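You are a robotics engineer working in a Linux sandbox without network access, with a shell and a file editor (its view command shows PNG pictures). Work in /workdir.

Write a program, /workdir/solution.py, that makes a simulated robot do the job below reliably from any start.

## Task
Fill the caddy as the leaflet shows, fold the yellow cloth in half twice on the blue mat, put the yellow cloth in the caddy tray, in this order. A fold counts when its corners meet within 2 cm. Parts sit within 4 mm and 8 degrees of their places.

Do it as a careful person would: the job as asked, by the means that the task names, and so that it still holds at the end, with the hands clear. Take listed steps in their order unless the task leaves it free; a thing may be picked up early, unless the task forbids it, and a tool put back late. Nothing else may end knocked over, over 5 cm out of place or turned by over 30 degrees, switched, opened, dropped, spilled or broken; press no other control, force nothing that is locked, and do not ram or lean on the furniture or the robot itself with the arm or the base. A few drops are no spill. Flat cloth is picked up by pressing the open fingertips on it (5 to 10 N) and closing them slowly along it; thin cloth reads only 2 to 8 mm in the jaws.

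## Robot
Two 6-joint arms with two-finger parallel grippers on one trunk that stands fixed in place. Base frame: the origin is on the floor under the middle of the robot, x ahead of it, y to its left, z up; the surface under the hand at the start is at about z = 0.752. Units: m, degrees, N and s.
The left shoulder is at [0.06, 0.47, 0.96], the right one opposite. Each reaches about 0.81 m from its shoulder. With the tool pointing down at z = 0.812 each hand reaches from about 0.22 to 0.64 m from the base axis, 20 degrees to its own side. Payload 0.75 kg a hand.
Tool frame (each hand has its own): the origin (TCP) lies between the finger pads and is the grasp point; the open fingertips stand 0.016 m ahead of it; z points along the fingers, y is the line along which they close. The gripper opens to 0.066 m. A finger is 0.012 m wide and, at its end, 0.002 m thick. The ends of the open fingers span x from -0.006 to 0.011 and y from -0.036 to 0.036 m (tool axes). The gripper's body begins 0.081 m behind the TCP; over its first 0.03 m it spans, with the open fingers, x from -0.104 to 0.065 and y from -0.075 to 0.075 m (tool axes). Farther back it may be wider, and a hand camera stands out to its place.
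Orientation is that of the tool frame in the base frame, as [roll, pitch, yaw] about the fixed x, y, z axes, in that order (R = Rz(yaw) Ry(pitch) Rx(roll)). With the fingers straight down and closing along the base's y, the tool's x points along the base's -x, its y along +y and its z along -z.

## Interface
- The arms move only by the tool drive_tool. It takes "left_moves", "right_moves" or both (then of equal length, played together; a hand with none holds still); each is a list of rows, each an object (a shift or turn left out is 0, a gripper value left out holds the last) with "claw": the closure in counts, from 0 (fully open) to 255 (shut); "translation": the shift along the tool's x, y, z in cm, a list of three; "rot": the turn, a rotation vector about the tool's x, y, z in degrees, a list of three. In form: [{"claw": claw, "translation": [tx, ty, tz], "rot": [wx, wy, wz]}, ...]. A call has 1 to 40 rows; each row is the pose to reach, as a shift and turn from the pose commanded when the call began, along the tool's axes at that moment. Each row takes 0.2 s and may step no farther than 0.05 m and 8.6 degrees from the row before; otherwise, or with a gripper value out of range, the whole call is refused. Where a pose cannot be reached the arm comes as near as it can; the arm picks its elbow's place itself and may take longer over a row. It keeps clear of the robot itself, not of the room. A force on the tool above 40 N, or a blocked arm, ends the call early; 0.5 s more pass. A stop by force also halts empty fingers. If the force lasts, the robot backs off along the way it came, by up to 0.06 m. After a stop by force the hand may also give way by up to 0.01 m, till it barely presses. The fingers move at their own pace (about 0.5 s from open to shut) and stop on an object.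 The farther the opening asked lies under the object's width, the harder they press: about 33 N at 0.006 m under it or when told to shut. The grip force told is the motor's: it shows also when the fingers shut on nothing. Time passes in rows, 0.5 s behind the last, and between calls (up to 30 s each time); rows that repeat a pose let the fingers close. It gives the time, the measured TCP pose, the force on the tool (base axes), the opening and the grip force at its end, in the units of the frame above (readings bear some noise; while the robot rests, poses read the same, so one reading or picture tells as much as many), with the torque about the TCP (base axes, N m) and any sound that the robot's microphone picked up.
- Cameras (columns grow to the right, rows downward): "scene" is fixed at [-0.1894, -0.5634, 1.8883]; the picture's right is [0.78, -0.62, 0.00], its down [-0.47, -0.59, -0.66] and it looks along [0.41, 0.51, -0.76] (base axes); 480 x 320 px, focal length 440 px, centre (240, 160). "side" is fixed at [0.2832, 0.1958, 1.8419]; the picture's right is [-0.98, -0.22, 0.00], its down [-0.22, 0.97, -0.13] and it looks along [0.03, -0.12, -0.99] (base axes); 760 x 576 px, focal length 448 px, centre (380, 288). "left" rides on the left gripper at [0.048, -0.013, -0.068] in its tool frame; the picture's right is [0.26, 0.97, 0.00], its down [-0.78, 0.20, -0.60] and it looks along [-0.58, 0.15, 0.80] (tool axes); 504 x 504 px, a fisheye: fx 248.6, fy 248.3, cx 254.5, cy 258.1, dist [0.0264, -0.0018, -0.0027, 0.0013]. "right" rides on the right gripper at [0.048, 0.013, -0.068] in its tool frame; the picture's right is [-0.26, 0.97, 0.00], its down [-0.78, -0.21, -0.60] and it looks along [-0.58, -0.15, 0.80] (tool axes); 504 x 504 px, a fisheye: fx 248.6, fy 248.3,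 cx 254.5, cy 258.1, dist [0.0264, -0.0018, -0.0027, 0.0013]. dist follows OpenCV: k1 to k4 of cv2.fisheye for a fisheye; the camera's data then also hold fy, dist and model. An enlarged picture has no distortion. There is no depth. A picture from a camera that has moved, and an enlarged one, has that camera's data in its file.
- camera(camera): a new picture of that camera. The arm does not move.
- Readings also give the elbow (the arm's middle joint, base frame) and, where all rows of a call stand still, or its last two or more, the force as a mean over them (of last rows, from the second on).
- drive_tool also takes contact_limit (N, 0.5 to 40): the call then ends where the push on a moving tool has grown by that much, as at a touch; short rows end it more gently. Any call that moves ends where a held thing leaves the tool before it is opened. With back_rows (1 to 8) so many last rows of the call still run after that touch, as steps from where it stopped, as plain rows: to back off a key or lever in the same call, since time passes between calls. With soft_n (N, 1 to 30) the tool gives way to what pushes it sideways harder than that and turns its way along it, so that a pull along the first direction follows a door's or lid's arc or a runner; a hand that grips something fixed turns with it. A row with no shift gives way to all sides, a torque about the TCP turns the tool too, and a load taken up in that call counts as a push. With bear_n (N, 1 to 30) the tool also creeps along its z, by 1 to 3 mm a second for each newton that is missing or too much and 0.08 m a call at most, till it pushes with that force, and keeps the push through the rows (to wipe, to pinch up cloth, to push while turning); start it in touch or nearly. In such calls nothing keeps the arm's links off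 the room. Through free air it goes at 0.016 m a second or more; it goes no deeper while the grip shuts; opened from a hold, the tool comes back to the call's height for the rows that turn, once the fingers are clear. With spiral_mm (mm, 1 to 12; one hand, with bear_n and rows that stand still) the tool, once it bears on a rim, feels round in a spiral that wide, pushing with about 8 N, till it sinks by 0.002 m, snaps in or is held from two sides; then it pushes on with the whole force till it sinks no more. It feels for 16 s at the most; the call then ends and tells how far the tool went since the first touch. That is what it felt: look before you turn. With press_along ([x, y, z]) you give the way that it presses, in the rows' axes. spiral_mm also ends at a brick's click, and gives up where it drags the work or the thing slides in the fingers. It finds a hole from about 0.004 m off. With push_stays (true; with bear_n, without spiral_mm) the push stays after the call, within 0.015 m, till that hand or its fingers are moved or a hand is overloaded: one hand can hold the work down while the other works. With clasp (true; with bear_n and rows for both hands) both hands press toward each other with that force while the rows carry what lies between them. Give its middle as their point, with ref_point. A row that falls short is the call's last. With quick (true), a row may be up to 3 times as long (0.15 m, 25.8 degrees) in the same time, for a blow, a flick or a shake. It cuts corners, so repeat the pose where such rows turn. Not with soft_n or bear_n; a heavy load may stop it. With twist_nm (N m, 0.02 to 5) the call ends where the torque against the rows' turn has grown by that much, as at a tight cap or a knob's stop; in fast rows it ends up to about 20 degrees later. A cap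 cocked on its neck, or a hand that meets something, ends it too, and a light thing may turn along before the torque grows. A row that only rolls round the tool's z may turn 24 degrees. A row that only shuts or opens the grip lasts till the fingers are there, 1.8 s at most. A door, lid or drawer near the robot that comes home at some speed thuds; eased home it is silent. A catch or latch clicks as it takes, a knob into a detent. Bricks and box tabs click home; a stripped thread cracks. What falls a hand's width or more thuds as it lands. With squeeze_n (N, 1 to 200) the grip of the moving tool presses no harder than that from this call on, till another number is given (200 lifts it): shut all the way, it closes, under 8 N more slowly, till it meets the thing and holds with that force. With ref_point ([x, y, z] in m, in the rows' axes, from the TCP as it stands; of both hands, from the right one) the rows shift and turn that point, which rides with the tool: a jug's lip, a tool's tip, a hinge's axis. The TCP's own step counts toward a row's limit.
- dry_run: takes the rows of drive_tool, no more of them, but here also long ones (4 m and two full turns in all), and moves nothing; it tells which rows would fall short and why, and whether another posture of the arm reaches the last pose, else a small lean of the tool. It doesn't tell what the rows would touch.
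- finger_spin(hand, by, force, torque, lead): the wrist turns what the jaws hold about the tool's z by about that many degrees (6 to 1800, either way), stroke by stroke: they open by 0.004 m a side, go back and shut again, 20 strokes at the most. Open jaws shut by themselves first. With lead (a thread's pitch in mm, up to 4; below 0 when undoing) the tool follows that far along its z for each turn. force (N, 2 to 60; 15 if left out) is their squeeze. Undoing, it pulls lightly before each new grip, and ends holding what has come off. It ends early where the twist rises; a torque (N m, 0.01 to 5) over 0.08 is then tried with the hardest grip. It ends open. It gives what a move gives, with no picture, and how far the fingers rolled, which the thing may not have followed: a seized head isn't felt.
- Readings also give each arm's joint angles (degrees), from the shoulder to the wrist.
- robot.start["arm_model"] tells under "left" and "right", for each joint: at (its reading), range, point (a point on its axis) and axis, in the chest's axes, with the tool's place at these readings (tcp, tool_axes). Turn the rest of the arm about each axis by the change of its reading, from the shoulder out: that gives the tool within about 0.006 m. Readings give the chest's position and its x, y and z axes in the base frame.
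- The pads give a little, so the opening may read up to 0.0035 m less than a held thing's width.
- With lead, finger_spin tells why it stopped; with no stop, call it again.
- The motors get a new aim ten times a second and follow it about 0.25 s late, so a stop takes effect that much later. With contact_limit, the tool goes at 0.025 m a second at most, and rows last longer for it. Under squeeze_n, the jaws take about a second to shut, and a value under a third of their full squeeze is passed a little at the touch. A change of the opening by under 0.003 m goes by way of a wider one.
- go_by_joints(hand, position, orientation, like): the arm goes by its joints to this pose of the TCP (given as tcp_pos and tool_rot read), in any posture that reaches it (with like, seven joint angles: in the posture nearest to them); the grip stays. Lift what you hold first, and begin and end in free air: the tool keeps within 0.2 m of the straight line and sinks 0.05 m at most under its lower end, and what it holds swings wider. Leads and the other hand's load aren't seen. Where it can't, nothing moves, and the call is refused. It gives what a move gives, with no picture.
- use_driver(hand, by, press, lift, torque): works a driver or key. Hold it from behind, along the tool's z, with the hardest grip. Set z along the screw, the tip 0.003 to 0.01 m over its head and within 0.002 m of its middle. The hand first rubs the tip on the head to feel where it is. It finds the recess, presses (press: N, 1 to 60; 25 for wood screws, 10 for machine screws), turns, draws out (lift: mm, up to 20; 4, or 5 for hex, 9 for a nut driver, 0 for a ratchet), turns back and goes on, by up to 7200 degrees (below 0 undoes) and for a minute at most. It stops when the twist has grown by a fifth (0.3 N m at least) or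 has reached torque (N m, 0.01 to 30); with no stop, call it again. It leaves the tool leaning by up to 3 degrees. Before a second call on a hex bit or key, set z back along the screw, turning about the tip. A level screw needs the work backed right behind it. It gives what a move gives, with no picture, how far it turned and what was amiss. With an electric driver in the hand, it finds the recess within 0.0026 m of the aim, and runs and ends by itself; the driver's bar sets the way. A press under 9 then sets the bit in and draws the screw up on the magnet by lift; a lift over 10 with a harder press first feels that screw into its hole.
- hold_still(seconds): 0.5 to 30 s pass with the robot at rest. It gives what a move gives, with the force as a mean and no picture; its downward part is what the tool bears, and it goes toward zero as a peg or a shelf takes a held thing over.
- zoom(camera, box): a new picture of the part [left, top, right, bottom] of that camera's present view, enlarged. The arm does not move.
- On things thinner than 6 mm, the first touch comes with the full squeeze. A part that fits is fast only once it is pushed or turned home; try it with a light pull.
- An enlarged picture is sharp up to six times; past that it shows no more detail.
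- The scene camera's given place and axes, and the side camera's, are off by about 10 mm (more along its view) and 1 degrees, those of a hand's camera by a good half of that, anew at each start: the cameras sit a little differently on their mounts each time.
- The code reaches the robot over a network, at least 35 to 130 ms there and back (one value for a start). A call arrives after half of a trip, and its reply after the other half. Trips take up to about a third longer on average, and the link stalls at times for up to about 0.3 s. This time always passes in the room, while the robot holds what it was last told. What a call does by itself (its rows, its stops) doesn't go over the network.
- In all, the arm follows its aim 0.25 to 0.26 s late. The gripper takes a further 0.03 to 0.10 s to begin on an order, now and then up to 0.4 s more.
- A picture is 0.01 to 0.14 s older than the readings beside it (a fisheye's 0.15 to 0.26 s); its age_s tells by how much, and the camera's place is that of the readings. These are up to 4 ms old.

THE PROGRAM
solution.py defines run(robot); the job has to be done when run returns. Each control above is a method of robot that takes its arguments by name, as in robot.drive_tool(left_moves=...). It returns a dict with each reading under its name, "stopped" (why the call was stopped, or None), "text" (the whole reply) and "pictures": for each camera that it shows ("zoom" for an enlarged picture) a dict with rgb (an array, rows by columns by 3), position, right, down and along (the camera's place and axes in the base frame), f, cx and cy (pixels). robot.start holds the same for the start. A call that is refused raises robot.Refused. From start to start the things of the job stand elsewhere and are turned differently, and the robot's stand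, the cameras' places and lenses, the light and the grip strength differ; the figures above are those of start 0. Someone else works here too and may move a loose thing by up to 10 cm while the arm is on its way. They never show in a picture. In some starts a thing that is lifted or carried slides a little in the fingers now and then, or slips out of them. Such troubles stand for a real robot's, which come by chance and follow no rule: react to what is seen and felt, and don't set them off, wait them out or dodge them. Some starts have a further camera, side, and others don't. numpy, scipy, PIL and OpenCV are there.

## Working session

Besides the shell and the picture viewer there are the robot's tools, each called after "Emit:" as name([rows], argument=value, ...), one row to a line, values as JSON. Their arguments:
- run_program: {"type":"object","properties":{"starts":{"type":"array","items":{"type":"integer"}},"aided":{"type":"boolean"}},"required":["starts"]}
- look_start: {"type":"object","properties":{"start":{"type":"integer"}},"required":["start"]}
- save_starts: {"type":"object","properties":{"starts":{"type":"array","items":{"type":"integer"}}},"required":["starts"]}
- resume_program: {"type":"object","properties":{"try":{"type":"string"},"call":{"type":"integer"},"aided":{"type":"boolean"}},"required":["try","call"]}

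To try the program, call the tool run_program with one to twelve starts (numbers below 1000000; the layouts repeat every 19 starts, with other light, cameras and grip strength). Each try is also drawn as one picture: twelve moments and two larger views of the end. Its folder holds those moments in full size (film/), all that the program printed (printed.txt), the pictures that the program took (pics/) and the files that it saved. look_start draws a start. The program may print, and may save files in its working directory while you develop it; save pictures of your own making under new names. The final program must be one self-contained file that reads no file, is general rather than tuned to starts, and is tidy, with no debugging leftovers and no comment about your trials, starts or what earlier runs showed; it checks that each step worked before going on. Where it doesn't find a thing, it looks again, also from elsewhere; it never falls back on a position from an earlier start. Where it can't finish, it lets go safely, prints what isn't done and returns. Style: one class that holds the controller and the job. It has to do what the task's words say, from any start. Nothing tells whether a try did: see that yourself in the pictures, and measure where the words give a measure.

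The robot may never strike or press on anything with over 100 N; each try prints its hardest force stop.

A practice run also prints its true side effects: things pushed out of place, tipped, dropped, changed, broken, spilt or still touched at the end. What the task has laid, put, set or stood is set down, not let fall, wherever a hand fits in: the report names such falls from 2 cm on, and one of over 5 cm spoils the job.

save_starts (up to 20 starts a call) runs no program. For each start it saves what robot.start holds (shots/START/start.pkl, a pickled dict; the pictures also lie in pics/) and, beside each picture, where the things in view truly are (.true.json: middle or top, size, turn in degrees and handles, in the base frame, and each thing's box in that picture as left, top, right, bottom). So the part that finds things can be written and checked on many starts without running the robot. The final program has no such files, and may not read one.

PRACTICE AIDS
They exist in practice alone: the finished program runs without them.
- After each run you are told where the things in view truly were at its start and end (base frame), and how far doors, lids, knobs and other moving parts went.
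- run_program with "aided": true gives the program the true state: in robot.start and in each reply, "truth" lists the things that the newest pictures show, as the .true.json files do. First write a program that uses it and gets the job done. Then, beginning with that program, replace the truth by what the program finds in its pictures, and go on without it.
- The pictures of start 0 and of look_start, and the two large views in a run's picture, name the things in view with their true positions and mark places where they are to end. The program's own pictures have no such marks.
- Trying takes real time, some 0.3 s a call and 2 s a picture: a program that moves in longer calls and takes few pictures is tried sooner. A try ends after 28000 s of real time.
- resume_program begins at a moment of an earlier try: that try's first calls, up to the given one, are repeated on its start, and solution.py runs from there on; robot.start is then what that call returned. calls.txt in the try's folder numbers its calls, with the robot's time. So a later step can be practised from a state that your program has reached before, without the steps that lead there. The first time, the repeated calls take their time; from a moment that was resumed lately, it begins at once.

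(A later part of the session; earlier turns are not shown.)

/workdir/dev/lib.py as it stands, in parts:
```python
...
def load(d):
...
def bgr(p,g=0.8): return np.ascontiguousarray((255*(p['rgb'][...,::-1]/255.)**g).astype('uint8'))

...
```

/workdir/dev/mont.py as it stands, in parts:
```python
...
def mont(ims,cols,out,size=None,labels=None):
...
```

```bash
cd /workdir; cat src/b_geo.py; python3 dev/r3.py 43 | head -150
```

```text
def rot(vector):
    return cv2.Rodrigues(np.asarray(vector, float))[0]


def turn_of(matrix):
    return Rotation.from_matrix(matrix).as_rotvec()


def unit(vector):
    return vector / (np.linalg.norm(vector, axis=-1, keepdims=True) + 1e-12)


def heading(vector):
    return np.degrees(np.arctan2(vector[1], vector[0]))


def along(degrees):
    return np.array([np.cos(np.radians(degrees)), np.sin(np.radians(degrees))])


def wrap(degrees, period=360):
    return (degrees + period / 2) % period - period / 2


def at(xy, z):
    return np.array([xy[0], xy[1], z])


def frame(yaw=0.0, tilt=0.0, toward=None):
    """Tool axes: fingers down, the camera looking along yaw, then leaned towards a heading."""
    lean = np.radians(tilt) * at(along((yaw if toward is None else toward) - 90), 0)
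    return rot(lean) @ rot(UP * np.radians(yaw)) @ np.diag([-1.0, 1.0, -1.0])


def claw(gap):
    return int(round(255 * np.clip(1 - gap / FULL_GAP, 0, 1)))


def box_distance(xy, half, radius):
    """Signed distance from the outline of a rectangle with rounded corners."""
    q = np.abs(xy) - (np.asarray(half) - radius)
    return np.linalg.norm(np.maximum(q, 0), axis=-1) + np.minimum(q.max(-1), 0) - radius


def lens(picture, angle):
    k = picture["dist"]
    return 1 + k[0] * angle ** 2 + k[1] * angle ** 4 + k[2] * angle ** 6 + k[3] * angle ** 8


def project(picture, points):
    """Pixel indices (column, row) of points."""
    x, y, z = np.moveaxis((np.asarray(points) - picture["eye"]) @ picture["axes"], -1, 0)
    if picture.get("model") == "fisheye":
        radius = np.hypot(x, y) + 1e-12
        angle = np.arctan2(radius, z)
        bounded = np.minimum(angle, 1.4)
        scale = angle * lens(picture, bounded) / radius
    else:
        scale = 1 / np.maximum(z, 1e-3)
    return np.stack([picture["f"] * x * scale + picture["cx"],
                     picture.get("fy", picture["f"]) * y * scale + picture["cy"]], -1) - 0.5


def rays(picture, pixels):
    """Unit directions through pixel indices."""
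    pixels = np.asarray(pixels, float) + 0.5
    x = (pixels[..., 0] - picture["cx"]) / picture["f"]
    y = (pixels[..., 1] - picture["cy"]) / picture.get("fy", picture["f"])
    radius = np.hypot(x, y) + 1e-12
    angle = np.arctan(radius)
    if picture.get("model") == "fisheye":
        for _ in range(5):
            angle = radius / lens(picture, angle)
    sine = np.sin(angle) / radius
    return np.stack([x * sine, y * sine, np.cos(angle)], -1) @ picture["axes"].T


def on_plane(picture, pixels, z):
    """Where the rays through pixels meet a level plane."""
    way = rays(picture, pixels)
    return picture["eye"][:2] + way[..., :2] * (z - picture["eye"][2]) / np.minimum(way[..., 2:], -0.02)


def sample(image, pixels):
    """Bilinear samples of an image, zero outside of it."""
    flat = np.asarray(pixels, np.float32).reshape(-1, 2)
    padded = np.resize(flat, (-(-len(flat) // 1024), 1024, 2))
    values = cv2.remap(image, padded, None, cv2.INTER_LINEAR)
    return values.reshape(-1, *image.shape[2:])[:len(flat)].reshape(*pixels.shape[:-1], *image.shape[2:])


def blobs(mask, least):
    """The connected parts of a mask that have some size, the largest first."""
    _, labels, stats, _ = cv2.connectedComponentsWithStats(mask.astype(np.uint8))
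    return [labels == k for k in 1 + np.argsort(-stats[1:, 4]) if stats[k, 4] >= least]


def opened(mask, size=3):
    return cv2.morphologyEx(mask.astype(np.uint8), cv2.MORPH_OPEN, np.ones((size, size), np.uint8)) > 0


def outline(mask):
    """Boundary pixels of a mask and the outward normals there."""
    found = cv2.findContours(mask.astype(np.uint8), cv2.RETR_LIST, cv2.CHAIN_APPROX_NONE)[0]
    if not found:
        return np.zeros((0, 2)), np.zeros((0, 2))
    pixels = np.concatenate([c[:, 0] for c in found])
    rows, columns = np.gradient(cv2.GaussianBlur(mask.astype(np.float32), (0, 0), 2))
    return pixels.astype(float), -unit(np.stack([columns, rows], -1)[pixels[:, 1], pixels[:, 0]])


def mat_mask(image):
    """The blue mat: the largest blue patch and all others of the same tint."""
    total = image.sum(2) + 10
    parts = blobs(opened(((image[..., 2] - image[..., 0]) / total > 0.15) & (total > 80)), 150)
    tints = [unit(np.median(image[part], 0)) for part in parts]
    return sum((p for p, t in zip(parts, tints) if np.abs(t - tints[0]).max() < 0.045),
               np.zeros(total.shape)) > 0


def mat_edge(image):
    """Sub-pixel points where the mat borders on the bare table."""
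    mask = mat_mask(image)
    if not mask.any():
        return np.zeros((0, 2))
    pixels, normals = outline(mask)
    steps = np.arange(-4, 5.01, 0.5)
    colours = sample(image, pixels[:, None] + steps[:, None] * normals[:, None])
    inner, outer = colours[:, 0], colours[:, -1]
    good = ((outer[:, 0] - outer[:, 2] > 0.02 * outer.sum(1)) & (outer[:, 0] > 1.5 * inner[:, 0])
            & (outer[:, 2] > 0.5 * outer[:, 0])
            & (np.abs(unit(inner) - unit(np.median(image[mask], 0))).max(1) < 0.06))
    blue = (colours[..., 2] - colours[..., 0])[good]
    share = np.clip((blue - blue[:, -1:]) / (blue[:, :1] - blue[:, -1:] + 1e-6), 0, 1)
    return pixels[good] + (steps[0] + (share[:, 1:] + share[:, :-1]).sum(1) / 4)[:, None] * normals[good]


def cloth_mask(image):
    red, green, blue = np.moveaxis(image, -1, 0)
    return opened((blue < 0.58 * green) & (green > 0.68 * red) & (green < 1.1 * red) & (green > 22))


def cloth_outline(picture, z=MAT_TOP + 0.002):
    """Where the cloth's outline in a hand's picture lies, taken to be at one height; the fingers' outline is left out."""
    pixels, normals = outline(sum(blobs(cloth_mask(picture["image"]), 200), np.zeros(picture["rgb"].shape[:2])))
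    rim, beyond = on_plane(picture, pixels, z), on_plane(picture, pixels + 6 * normals, z)
    free = clear_of_fingers(picture, np.c_[beyond, np.full(len(beyond), z)])
    return rim[free & (rim[:, 0] < 0.27) & (np.abs(rim) < 0.6).all(1)]


def on_cloth(picture, xy, z=MAT_TOP + 0.002):
    """Whether a picture shows cloth at each of some points."""
    points = np.concatenate([xy, np.full((*xy.shape[:-1], 1), z)], -1)
    return sample(cloth_mask(picture["image"]).astype(np.float32), project(picture, points)) > 0.5


def disc(radius, step=0.001):
    grid = np.stack(np.meshgrid(*[np.arange(-radius, radius + step / 2, step)] * 2), -1).reshape(-1, 2)
    return grid[np.linalg.norm(grid, axis=1) <= radius]


def tip_near(picture, xy, away, radius=0.07):
    """The cloth's farthest tip in some direction round a place: where it is, the way into the cloth, and its angle."""
    rim = cloth_outline(picture)
    rim = rim[np.linalg.norm(rim - xy, axis=1) < radius]
    if not len(rim):
        raise RuntimeError("the cloth is not where it was")
    tip, around = rim[np.argmax(rim @ away)], disc(0.035)
    covered = on_cloth(picture, tip + around)
    return SimpleNamespace(xy=tip, inward=unit(around[covered].sum(0)), angle=360 * covered.mean())


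def flaw(tips):
    """How far two tips are from being flat corners at the ends of one side; under 1 they look perfect."""
    return max(abs(np.linalg.norm(tips[0].xy - tips[1].xy) - SEEN_SIDE) / 0.016, *(abs(tip.angle - 107) / 28 for tip in tips))


def four_corners(rim):
    """The corners of an outline that is roughly a rectangle: near left, near right, far right and far left."""
    turn = wrap(cv2.minAreaRect(rim.astype(np.float32))[2], 90)
    return np.array([rim[np.argmax(rim @ along(turn + way))] for way in (135, -135, -45, 45)])


def misshape(rim, corners):
    """How far an outline strays from the straight sides between its corners."""
    return np.percentile([abs(cv2.pointPolygonTest(corners.astype(np.float32), (float(x), float(y)), True))
                          for x, y in rim[::3]], 97)


def layer_edges(picture, corner, out, back, z):
    """Along one side of the folded cloth: distances from a corner, and how far out the outline and the top layer's edge lie there."""
    way, across = np.arange(-0.01, 0.07, 0.0005), np.arange(-0.045, 0.025, 0.0004)
    xy = corner + way[:, None, None] * back + across[:, None] * out
    image = sample(picture["image"], project(picture, np.dstack([xy, np.full(xy.shape[:2], z)])))
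    cloth, light = cloth_mask(image), ndimage.gaussian_filter(np.log(image[..., :2].sum(2) + 5), (2.5, 0.5))
    fall = np.roll(light, 2, 1) - np.roll(light, -2, 1)
    shadow = (fall > 0.11) & (fall >= np.roll(fall, -1, 1)) & np.roll(cloth, 7, 1) & np.roll(cloth, 1, 1) & (across > across[8])
    rim = np.where(cloth.any(1), len(across) - 1 - np.argmax(cloth[:, ::-1], 1), 0)
    return way, across[[rim, np.minimum(np.where(shadow.any(1), np.argmax(shadow, 1), rim), rim)]]


def layer_corners(picture, corner, outs, z):
    """Where the folded cloth's outline and its top layer have their corners, and how askew the top layer's edges run."""
    sides = [layer_edges(picture, corner, outs[k], -outs[1 - k], z) for k in range(2)]

    def edge(layer, k, distance):
        way, edges = sides[k]
        return np.median(edges[layer, np.abs(way - np.clip(distance - offsets[layer, 1 - k], 0, 0.06)) < 0.011])

    offsets = np.full((2, 2), -0.015)
    for _, layer, k in np.ndindex(3, 2, 2):
        offsets[layer, k] = edge(layer, k, 0.013)
    return *(corner + offsets @ outs), max(abs(edge(1, k, 0.04) - offsets[1, k]) for k in range(2))


== 190 two 0.029 7 0.004 four 0.026 5 inset 0.015 .
 F1 l(3,6,10)[3,0]2 =10; r(-5,8,0)[0,6]1 =9; ok
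   GRIP2 b29 gap2.3 [1,0,-8,-5,-3] no l(2,4,10)[2,0]2 =8; r(-13,4,1)[0,0]3 ->[0,8] r(-14,7,0)[0,0]1 =4; ok
   GRIP2 b32 gap3.3 [-2,-2,-2,-1,-1] BOTH (-1,2,2)(-8,8,3)(-1,6,5)m11[3,4]2 ->[4,-2] (-1,2,2)(-7,7,3)(-2,5,5)m10[2,4]2 =7; ok
   GRIP4 b26 gap8.6 [-4,-1,0,1,0] (-1,1,2)(-6,1,4)(-6,-14,5)m16[-1,17]0 ->[6,13] (0,3,2)(0,12,3)(-2,0,4)m12[-2,14]0 =14; ok END (0,3,2) (0,12,3) (-2,0,4) max 12

== 192 two 0.035 7 0.004 four 0.026 5 inset 0.024 ..
 F1 l(2,0,14)[3,3]1 =6; r(3,2,9)[0,0]0 =3; ok
   GRIP2 b35 gap2.9 [3,-2,-5,-1,-2] no REJECT[299, 114, 313, 141] 12 p27
h.
 F1 l(3,4,15)[4,4]2 =8; r(4,-4,12)[1,0]0 ->[-2,6] r(2,0,11)[1,0]0 =3; ok
   GRIP2 b35 gap3.2 [4,2,-2,-3,-4] BOTH (0,-4,12)(19,29,0)(10,9,24)m39[-1,21]14 ->[1,-4] (0,-4,10)(15,30,0)(10,13,13)m38[-2,17]16 =999; REJECT[155, 149, 133, 126] 14 p63
 TimeoutError
== 195 two 0.029 12 0.004 four 0.026 5 inset 0.024 ..
 F1 l(9,-3,4)[7,-5]5 =11; r(8,-1,14)[7,2]2 ->[-7,1] r(1,-3,12)[0,0]0 =4; ok STOP
   GRIP2 b29 gap2.5 [7,6,-8,-4,-4] no REJECT[293, 113, 297, 142] 18 p28
h.
 F1 REJECT[302, 122, 304, 92] 18 p49
h TimeoutError
== 198 two 0.035 12 0.004 four 0.026 8 inset 0.015 ..
 F1 l(4,4,10)[2,0]0 =8; r(7,10,2)[3,-1]5 =6; ok STOP
   GRIP2 b35 gap2.5 [9,11,-4,-3,-3] no l(-3,-11,10)[-2,10]1 ->[5,12] l(0,1,9)[0,0]1 =5; r(-6,3,0)[0,0]4 =3; ok STOP
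   GRIP2 b38 gap2.9 [10,14,-10,-5,-5] no REJECT[292, 99, 299, 137] 17 p35
h !the cloth slipped or caughth !the hands would meet TimeoutError
== 200 two 0.029 7 0.0055 four 0.026 8 inset 0.015 ..h..h.
 F1 l(-10,-2,0)[0,0]1 =7; r(8,10,3)[2,-1]2 =4; ok
   GRIP2 b29 gap2.9 [-5,-1,0,1,1] BOTH (-15,-12,-1)(-8,12,8)(-16,-5,18)m26[0,17]1 ->[4,-9] (-15,-11,-1)(-7,12,8)(-15,-9,17)m26[0,20]39 =999; REJECT[155, 144, 126, 151] 10 p64
 TimeoutError
== 201 two 0.035 7 0.0055 four 0.026 8 inset 0.024 .
 F1 REJECT[112, 184, 100, 229] 22 p15
h. !a corner of the cloth could not be th.
 F1 l(11,2,3)[9,-1]0 ->[-9,0] l(3,2,6)[0,0]0 =4; r(5,0,9)[4,-1]3 ->[-4,6] r(0,0,5)[0,0]5 =3; ok STOP
   GRIP2 b35 gap1.8 [5,8,-18,-13,-8] no REJECT[256, 127, 287, 141] 12 p66
 TimeoutError
== 203 two 0.029 12 0.0055 four 0.034 5 inset 0.024 ..
 F1 l(-21,-9,8)[0,0]0 ->[24,5] l(3,-4,9)[2,6]6 =9; r(-6,0,1)[0,0]5 ->[6,8] r(-3,5,0)[0,0]5 =6; ok STOP
   GRIP2 b29 gap2.7 [7,-4,-3,-3,-4] BOTH (-2,-5,9)(4,-14,14)(6,-14,16)m22[9,14]1 ->[-8,13] (-5,2,3)(-6,-2,11)(-4,1,11)m12[3,0]2 =9; ok
   GRIP4 b34 gap3.3 [-6,-2,2,-2,-2] (-4,-3,6)(6,-12,12)(7,-16,12)m21[9,16]2 ->[-5,12] (-5,-1,5)(1,-4,11)(0,-4,13)m13[4,3]3 =7; ok END (-5,-1,5) (1,-4,11) (0,-4,13) max 13

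== 204 two 0.035 12 0.0055 four 0.034 5 inset 0.015 ..
 F1 l(-5,-5,4)[-1,4]4 =8; r(3,5,2)[0,0]2 =5; ok STOP
   GRIP2 b35 gap3.2 [8,11,-8,-10,-7] BOTH (-9,-3,4)(-5,-22,12)(-6,-20,14)m25[4,18]2 ->[-2,15] (-9,-1,0)(-14,-5,7)(-13,-4,8)m16[2,0]1 =8; ok
   GRIP4 b34 gap3.0 [-6,2,3,0,-1] (-10,-3,2)(-10,-12,9)(-7,-12,10)m18[4,10]1 ->[0,6] (-10,-1,1)(-10,-9,8)(-7,-8,9)m15[4,7]1 =9; ok END (-10,-1,1) (-10,-9,8) (-7,-8,9) max 15

== 205 two 0.029 7 0.007 four 0.034 5 inset 0.015 .
 F1 l(-4,0,9)[0,0]1 =5; r(-7,-9,13)[0,0]1 ->[4,5] r(-5,-7,15)[0,2]3 =6; ok
   GRIP2 b29 gap2.3 [-3,2,6,-7,-6] no l(-4,-1,9)[0,0]2 =4; r(-5,-12,14)[0,0]4 =6; ok
   GRIP2 b32 gap2.4 [-4,0,4,-1,-3] no l(-4,-1,9)[0,0]2 =4; r(-16,-8,14)[0,0]4 =3; ok
   GRIP2 b35 gap2.4 [-4,0,4,-2,-4] no REJECT[296, 114, 303, 146] 12 p36
h
 F1 l(5,4,14)[4,-1]1 =10; r(2,2,1)[5,3]0 =9; ok
   GRIP2 b29 gap2.7 [-4,0,6,-3,-3] BOTH (2,0,4)(-2,-6,4)(-3,-18,5)m18[-4,17]1 ->[6,17] (6,8,1)(2,8,2)(-3,0,2)m12[-1,6]0 =9; ok
   GRIP4 b34 gap7.5 [-7,0,0,2,1] (6,4,3)(0,1,3)(-7,-20,3)m27[-7,20]2 ->[12,16] (15,15,2)(11,14,2)(1,-3,3)m22[-8,15]0 =16; ok END (15,15,2) (11,14,2) (1,-3,3) max 22

== 206 two 0.035 7 0.007 four 0.034 8 inset 0.024 .
 F1 l(-1,2,9)[0,0]0 =6; r(-3,3,8)[0,0]0 =3; ok STOP
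   GRIP2 b35 gap2.1 [2,5,12,-15,-10] no l(-1,2,9)[0,0]1 =6; r(-2,-8,6)[0,0]5 =3; ok
   GRIP2 b38 gap1.7 [-6,-1,6,2,-1] no l(-1,2,9)[0,0]2 =5; r(-9,-14,3)[0,0]4 =3; ok
   GRIP2 b41 gap2.4 [-5,1,4,-3,-4] no REJECT[275, 110, 275, 141] 18 p35
h.
 F1 l(0,2,8)[0,0]5 =7; r(4,0,12)[2,0]0 =5; ok
   GRIP2 b35 gap2.6 [-4,0,4,-4,-4] BOTH (1,1,2)(-6,5,2)(0,-5,23)m24[6,8]7 ->[0,2] (1,1,2)(-6,5,2)(-5,-3,22)m22[4,4]5 =8; ok
   GRIP4 b34 gap7.4 [0,1,-1,1,0] (0,0,3)(-5,-2,4)(-7,-21,20)m29[-1,16]4 ->[4,12] (1,2,2)(-3,1,3)(-2,-10,20)m22[4,7]5 =9; ok END (1,2,2) (-3,1,3) (-2,-10,20) max 22

== 207 two 0.029 12 0.007 four 0.034 8 inset 0.024 .
 F1 l(7,2,11)[6,-1]1 =9; r(7,-1,16)[8,4]2 ->[-8,-2] r(-3,-5,14)[1,1]1 =4; ok STOP
   GRIP2 b29 gap2.1 [6,8,-8,-4,-4] no l(5,1,11)[4,0]2 =8; r(-3,-5,13)[0,0]3 =3; ok STOP
   GRIP2 b32 gap2.1 [6,8,-10,-8,-5] no REJECT[284, 114, 290, 136] 17 p30
h.
 F1 l(7,0,3)[2,-1]2 =11; r(-10,7,-3)[0,3]2 =9; ok STOP
   GRIP2 b29 gap3.0 [4,7,-6,-4,-4] BOTH (7,0,3)(-4,-18,12)(4,-18,10)m22[7,14]3 ->[-7,12] (5,1,2)(-6,-16,10)(-3,-12,12)m21[0,9]2 =9; ok
   GRIP4 b34 gap4.0 [0,1,-4,-4,-3] (6,0,4)(-4,-28,11)(-2,-29,11)m31[2,23]3 ->[2,19] (7,7,1)(-1,-10,12)(2,-10,12)m21[5,13]6 =14; ok END (7,7,1) (-1,-10,12) (2,-10,12) max 21

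== 208 two 0.035 12 0.007 four 0.034 8 inset 0.015 ..
 F1 l(0,0,8)[0,0]1 =5; r(-1,2,0)[0,0]2 ->[2,6] r(3,10,3)[0,0]3 =5; ok STOP
   GRIP2 b35 gap1.5 [4,6,-2,-8,-5] no l(0,-1,8)[0,0]0 =5; r(1,8,2)[0,0]2 =3; ok STOP
   GRIP2 b38 gap2.6 [4,0,2,-6,-6] BOTH !the cloth is not where it was REJECT[145, 84, 192, 155] 24 p36
h..
 F1 l(-10,19,14)[0,0]1 ->[4,-18] l(-4,4,12)[0,0]3 =7; r(4,7,21)[4,0]6 =7; ok STOP
   GRIP2 b35 gap3.0 [2,2,5,-4,-4] BOTH (-6,5,7)(-8,-7,0)(-6,-14,9)m19[-2,20]1 ->[4,15] (-1,7,3)(-2,3,3)(-1,-1,14)m14[-1,6]0 =10; ok
   GRIP4 b34 gap6.6 [-2,1,0,-4,-3] (-2,2,3)(-6,-18,-4)(-5,-23,8)m25[-4,24]1 ->[8,20] (6,12,6)(3,-3,2)(5,-4,12)m17[3,15]2 =15; ok END (6,12,6) (3,-3,2) (5,-4,12) max 17
```

```bash
cd /workdir; cat dev/d4.py dev/d6.py dev/mont.py; sed -n 1,40p dev/mock2.py; cat dev/smoke.py | head -40; grep -n "def close_up" -A14 src/*.py; grep -n "def make_room" -A10 src/*.py; grep -n CHECK runs/043_start*/out.txt
```

```text
from lib import *
import re
ims=[];lab=[]
for d in sorted(glob.glob(f'runs/{int(sys.argv[1]):03d}_*')):
    T=open(d+'/out.txt').read();M=list(re.finditer(r'peek %s -> 0 p(\d+)'%sys.argv[2],T))
    if not M: continue
    L=pickle.load(open(d+'/log.pkl','rb'))
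    for m in M:
        p=L['pics'][int(m[1])];ims.append(bgr(p,0.7));lab.append('%s %.1f'%(d[-3:],1000*p['gap']))
mont(ims,5,'v/a.png',size=(300,300),labels=lab)
from lib import *
import re
ims=[];lab=[]
for d in sorted(glob.glob(f'runs/{int(sys.argv[1]):03d}_*')):
    T=open(d+'/out.txt').read();L=None
    for m in re.finditer(r'scoop right -> \((.*), 2\)\) p(\d+)\n(?:.*\n){0,2}?.*holds_both_layers -> (\w+) p(\d+)',T):
        L=L or pickle.load(open(d+'/log.pkl','rb'));v=eval('('+m[1]+',2))');n=int(m[4])
        if n>int(m[2]):
            p=L['pics'][n];im=bgr(p,0.7);u=project(p,at(np.array(v[1])/1000+0.012*along(v[2]),0.754));cv2.circle(im,tuple(u.astype(int)),12,(0,0,255),1);ims.append(im[90:370,90:370]);lab.append('%s %.1f %s'%(d[-3:],1000*v[5],m[3]))
mont(ims,5,'v/a.png',size=(300,300),labels=lab)
import cv2,numpy as np,sys
def mont(ims,cols,out,size=None,labels=None):
    ims=[cv2.imread(i) if isinstance(i,str) else i for i in ims]
    if size: ims=[cv2.resize(i,size,interpolation=cv2.INTER_AREA if i.shape[1]>size[0] else cv2.INTER_CUBIC) for i in ims]
    ims=[np.ascontiguousarray(i if i.ndim==3 else cv2.cvtColor(i,cv2.COLOR_GRAY2BGR)) for i in ims]
    if labels:
        for i,l in zip(ims,labels): cv2.putText(i,str(l),(4,16),0,0.55,(0,255,255),2)
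    h=max(i.shape[0] for i in ims);w=max(i.shape[1] for i in ims)
    rows=(len(ims)+cols-1)//cols
    o=np.zeros((rows*h,cols*w,3),np.uint8)
    for k,i in enumerate(ims):
        o[k//cols*h:k//cols*h+i.shape[0],k%cols*w:k%cols*w+i.shape[1]]=i
    cv2.imwrite(out,o)
from mock import *
CaddyJob.attempts=7;CaddyJob.grips=[(0.052,0.034)];CaddyJob.force={2:10,4:5};CaddyJob.inset=0.016;CaddyJob.neat=0.03;CaddyJob.stow_bite=0.03;CaddyJob.step={1:0.002,2:0.007,4:0.012};CaddyJob.iron=0;CaddyJob.profile=[(-0.17,0.06),(-0.11,0.04),(-0.03,0.018),(0,0)]
class M2(Mock):
    robot=SimpleNamespace(Refused=KeyError)
    def drive(s,paths,*a,**k):
        r=super().drive(paths,*a,**k);s.low('apart',hands_apart(s.pose('left'),s.pose('right')));return r
    def draw_out(s,xy,away,goal):
        super().draw_out(xy,away,goal);w=55 if goal[1]<0.05 else -30;B=goal-0.016*along(w);s.poly=B+np.array([[0,0],0.29*along(w-22),0.36*along(w),0.16*along(w+45)]) if xy[1]>0.2 or w>0 else np.array([B,B+0.29*along(-56),[0.1,0.0],[0.04,0.2]])
    def low(s,k,v):
        if v<s.worst.get(k,(9e9,))[0]: s.worst[k]=(round(float(v),3),'.'.join(dict.fromkeys(f.name for f in traceback.extract_stack()[2:-1] if f.name not in('drive','play','follow','follow_apart','carry_poses','<genexpr>'))))
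    def fold_once(s,e):
        r=super().fold_once(e);s.poly=rect(-0.142,0.003 if r else 0.085,FOLD_Y-0.145,FOLD_Y+0.145,s.skew);return r
    def fold_again(s,c):
        s.pulled=max(s.shoulder('right')[1]+0.52,-0.012);r=super().fold_again(c)
        if r: s.poly=rect(-0.142,0.003,s.pulled-0.145,s.pulled,s.skew)
        return r
    def holds_both_layers(s,*a):
        s.calls=getattr(s,'calls',0)+1;s.now['right_finger_gap']=0.003;P=s.poly
        if s.calls>1: s.poly=rect(-0.142,0.003,s.pulled-0.1,s.pulled,s.skew)
        r=super().holds_both_layers(*a)
        if r: s.poly=rect(-0.142,0.003,s.pulled-0.2,s.pulled,s.skew)
        return r
    def look_at_layers(s,*a):
        o,t,k=super().look_at_layers(*a);s.looks=getattr(s,'looks',0)+1;return o,t+(s.looks%2)*np.array([0.006,-0.01]),k
    def locate_caddy(s):
        s.make_room('right');return s.look_at('right',np.array([-0.03,-0.27]),0.38,40)
    def stow(s,c):
        super().stow(c);s.poly=rect(-0.1375,0.0075,-0.3825,-0.2375)
    def hanging_length(s):
        s.move("right",np.array([-0.17,-0.36,0.92]),frame(70,20),rest=2,gap=FULL_GAP);T=s.shoulder('right')[:2]+[0.31,0.44];s.poly=T+np.array([[0,0],0.07*along(30),0.3*along(65),0.3*along(80),0.07*along(115)]);return s.drop
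    def trail(s,y,span,drop,end):
        CaddyJob.trail(s,y,span,drop,end);s.poly=np.array([[-0.08,y],[0.05,y-0.17],[0.05,y+0.17]]) if drop<0.25 else rect(end-0.242,end+0.05,y-0.145,y+0.145,s.skew)
    def put_cloth_down(s):
        print("  in",[f.name for f in traceback.extract_tb(sys.exc_info()[2])][:5]);super().put_cloth_down()
if __name__=='__main__':
  for shift,drop,skew in(((0,0),0.36,4),((0,0.05),0.4,-4),((-0.05,-0.05),0.3,5),((-0.05,0.05),0.39,0)):
    for what in 'fs':
      j=M2(np.array(shift));j.robot=M2.robot;j.drop=drop;j.skew=skew;j.cloth_at=np.array([0.05,0.3])
      try:
        j.poly=np.array([[0,0.376],[0.008,0.272],[0.193,0.209],[0.197,0.414]])
"""exercise the debug wrappers offline: python3 dev/smoke.py cl4.py e27.py"""
import sys,os
from mock2 import *
import mock2
start=pickle.load(open('/workdir/shots/0/start.pkl','rb'))
ns=dict(vars(mock2))
class M3(M2):
    def drive(s,*a,**k):
        r=super().drive(*a,**k);s.now['time_s']=s.t;return r
    def snap(s,camera,box=None):
        if camera in HANDS: return super().snap(camera,box)
        K=four_corners(s.poly) if np.ptp(s.poly[:,1])>0.2 else s.poly[[np.argmax(s.poly@along(135))]*4];K=K[[0,0,1,1]]+[[0,0],[0.012,0],[0,-0.011],[0.002,0.013]]
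        s.truth={'blue mat':{'top':[0,0,0]},'yellow cloth':{'own_corners':np.c_[K,[0.753,0.77,0.77,0.754] if np.ptp(s.poly[:,1])>0.2 else [0.753,0.755,0.76,0.77]],'lies_open':0,'top_z':0}}
        return dict(start['pictures'][camera],camera=camera)
M3.learn_pose=lambda s,p:p.update(edge_fit=1.0)
ns['CaddyJob']=M3
src=''.join(open('/workdir/dev/'+f).read() for f in ['dbg.py']+sys.argv[1:])
j0=M3(np.zeros(2))
os.makedirs('/tmp/chk/x_start114',exist_ok=True);os.chdir('/tmp/chk/x_start114')
exec(src,ns)
j=ns['Dbg'].__new__(ns['Dbg']);j.__dict__.update(j0.__dict__);j.robot=M2.robot;j.drop=0.36;j.skew=2;j.cloth_at=np.array([0.05,0.3])
j.fixed={k:v for k,v in start['pictures'].items() if k not in HANDS}
j.now.update(time_s=0,text='',**{h+k:0 for h in HANDS for k in('_gripper_force','_force')})
j.poly=np.array([[0,0.376],[0.008,0.272],[0.193,0.209],[0.197,0.414]])
if 'final_look' in ns: j.in_socket=lambda *a:True;ns['final_look'](j)
try: ns['experiment'](j)
except TimeoutError: pass
ns['print']('x');j.dump()
sys.stdout.write(open('out.txt').read()[-int(os.environ.get("N",2500)):]);print(j.worst)
# fake robot: the real class up to its first move
import runpy
g=runpy.run_path('/workdir/solution.py')
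class R:
    Refused=KeyError
    def drive_tool(s,**k): raise SystemError('first move')
r=R();r.start=start;g['run'](r);sys.stdout.write(open('out.txt').read()[-200:])
src/g_items.py:4:    def close_up(self, hand, point, half):
src/g_items.py-5-        """An enlarged picture of what lies within some distance of a point."""
src/g_items.py-6-        picture = dict(self.arm[hand].view, camera=hand)
src/g_items.py-7-        self.place_eye(picture, *self.pose(hand))
src/g_items.py-8-        size = min(picture["f"] * np.arctan2(half, np.linalg.norm(point - picture["eye"])), 190)
src/g_items.py-9-        middle = np.clip(project(picture, point), size, picture["rgb"].shape[0] - size)
src/g_items.py-10-        return self.snap(hand, np.r_[middle - size, middle + size])
src/g_items.py-11-
src/g_items.py-12-    def make_room(self, hand):
src/g_items.py-13-        """Take the other hand back to its own side."""
src/g_items.py-14-        other = HANDS[hand == "left"]
src/g_items.py-15-        if np.linalg.norm(self.pose(other)[0] - self.park_pose(other)[0]) > 0.03:
src/g_items.py-16-            self.park(other)
src/g_items.py-17-
src/g_items.py-18-    def socket(self, item):
src/g_items.py:12:    def make_room(self, hand):
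src/g_items.py-13-        """Take the other hand back to its own side."""
src/g_items.py-14-        other = HANDS[hand == "left"]
src/g_items.py-15-        if np.linalg.norm(self.pose(other)[0] - self.park_pose(other)[0]) > 0.03:
src/g_items.py-16-            self.park(other)
src/g_items.py-17-
src/g_items.py-18-    def socket(self, item):
src/g_items.py-19-        origin, axes = self.caddy
src/g_items.py-20-        return at(origin[:2] + axes[:2, :2] @ item.socket, SOCKET_FLOOR), axes
src/g_items.py-21-
src/g_items.py-22-    def locate_caddy(self):
runs/043_start190/out.txt:74:CHECKPOINT filled 395.8
runs/043_start192/out.txt:90:CHECKPOINT filled 469.5
runs/043_start195/out.txt:76:CHECKPOINT filled 393.2
runs/043_start198/out.txt:75:CHECKPOINT filled 414.8
runs/043_start200/out.txt:73:CHECKPOINT filled 378.2
runs/043_start201/out.txt:81:CHECKPOINT filled 381.6
runs/043_start203/out.txt:75:CHECKPOINT filled 397.4
runs/043_start204/out.txt:76:CHECKPOINT filled 406.0
runs/043_start205/out.txt:73:CHECKPOINT filled 386.1
runs/043_start206/out.txt:75:CHECKPOINT filled 424.8
runs/043_start207/out.txt:74:CHECKPOINT filled 406.8
runs/043_start208/out.txt:74:CHECKPOINT filled 378.1
```

```bash
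cd /workdir; cat > dev/d7.py <<'E'
from lib import *
# python3 dev/d7.py RUN start:pic ...
ims=[];lab=[];Ls={}
for a in sys.argv[2:]:
    s,n=a.split(':');d=f'runs/{int(sys.argv[1]):03d}_start{s}'
    L=Ls.setdefault(s,None) or pickle.load(open(d+'/log.pkl','rb'));Ls[s]=L
    ims.append(bgr(L['pics'][int(n)],0.7));lab.append(a)
mont(ims,4,'v/a.png',size=(380,380),labels=lab)
E
PYTHONPATH=dev python3 dev/d7.py 43 192:27 195:28 198:35 205:36 206:35 207:30 195:49 208:36; for s in 190 205; do ls -la --time-style=full-iso runs/043_start$s | awk '{print $7,$9}'; done
```

```text
 
07:23:14.100412767 .
07:02:00.860469947 ..
00:00:00.000000000 calls.txt
07:09:20.180450217 ck_filled.pkl
07:23:14.036412770 film
00:00:00.000000000 film.png
07:09:20.220450216 items.pkl
07:22:52.272413747 log.pkl
07:22:52.236413749 out.txt
07:22:52.215058089 pics
07:02:01.380469923 printed.txt
07:02:00.771834010 solution.py
 
07:30:56.868391985 .
07:02:00.860469947 ..
00:00:00.000000000 calls.txt
07:09:17.872450321 ck_filled.pkl
07:30:56.732391991 film
00:00:00.000000000 film.png
07:09:17.916450319 items.pkl
07:30:29.348393220 log.pkl
07:30:29.284393223 out.txt
07:30:29.253248682 pics
07:02:00.711627124 printed.txt
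07:02:00.153089766 solution.pyTraceback (most recent call last):
  File "/workdir/dev/d7.py", line 1, in <module>
    from lib import *
  File "/workdir/dev/lib.py", line 3, in <module>
    from mont import mont
  File "/workdir/dev/mont.py", line 1, in <module>
    import cv2,numpy as np,sys
ModuleNotFoundError: No module named 'cv2'
```

View /workdir/v/a.png

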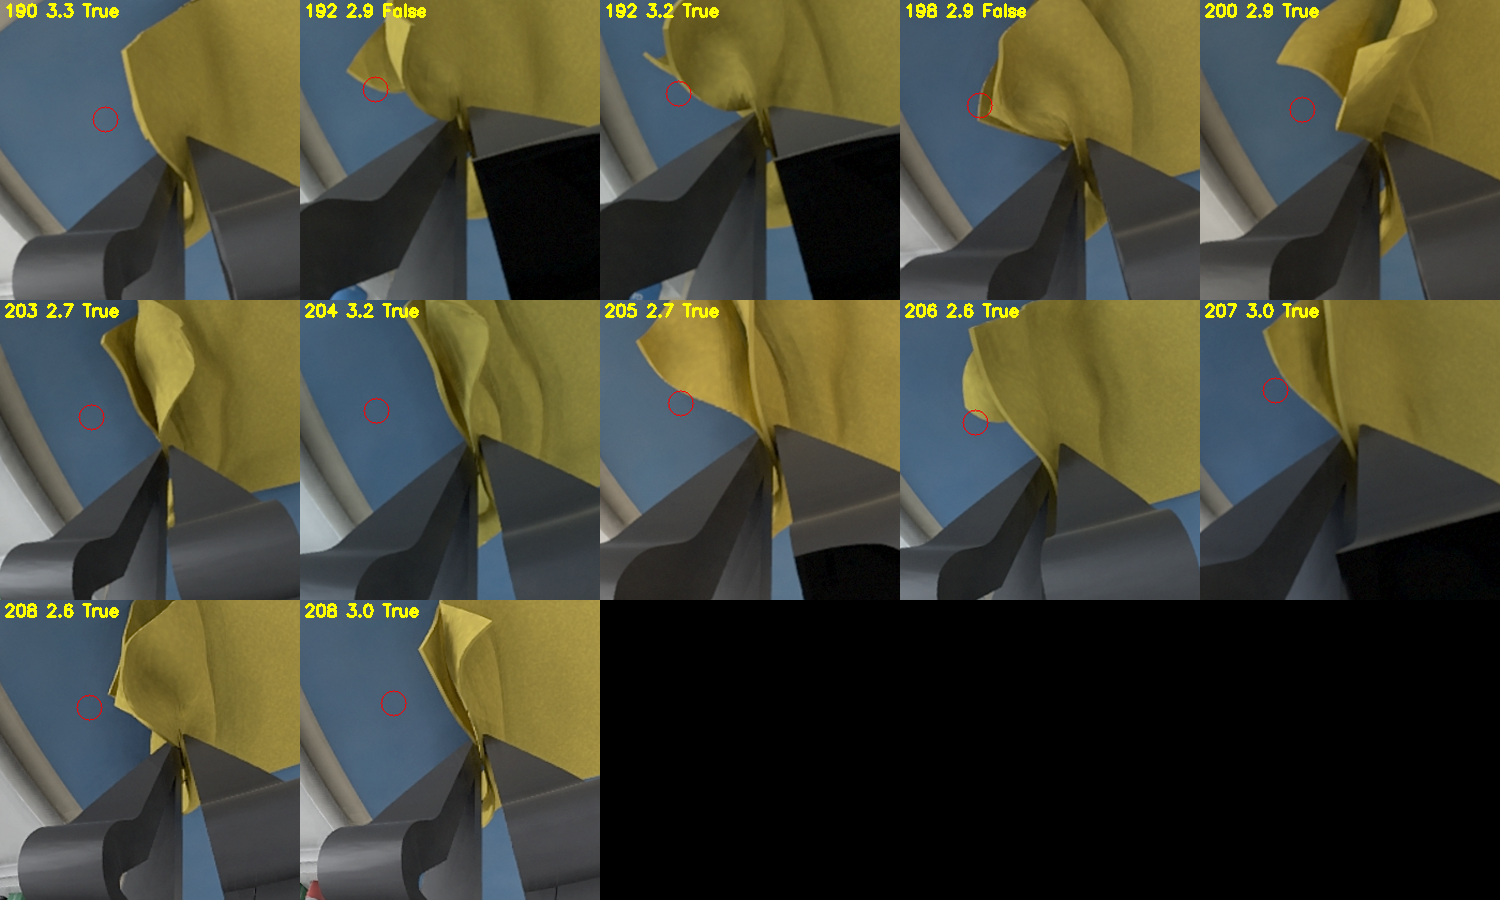

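```bash
cd /workdir; python3 dev/d7.py 43 192:27 195:28 198:35 205:36 206:35 207:30 195:49 208:36
```

```text
(no output)
```

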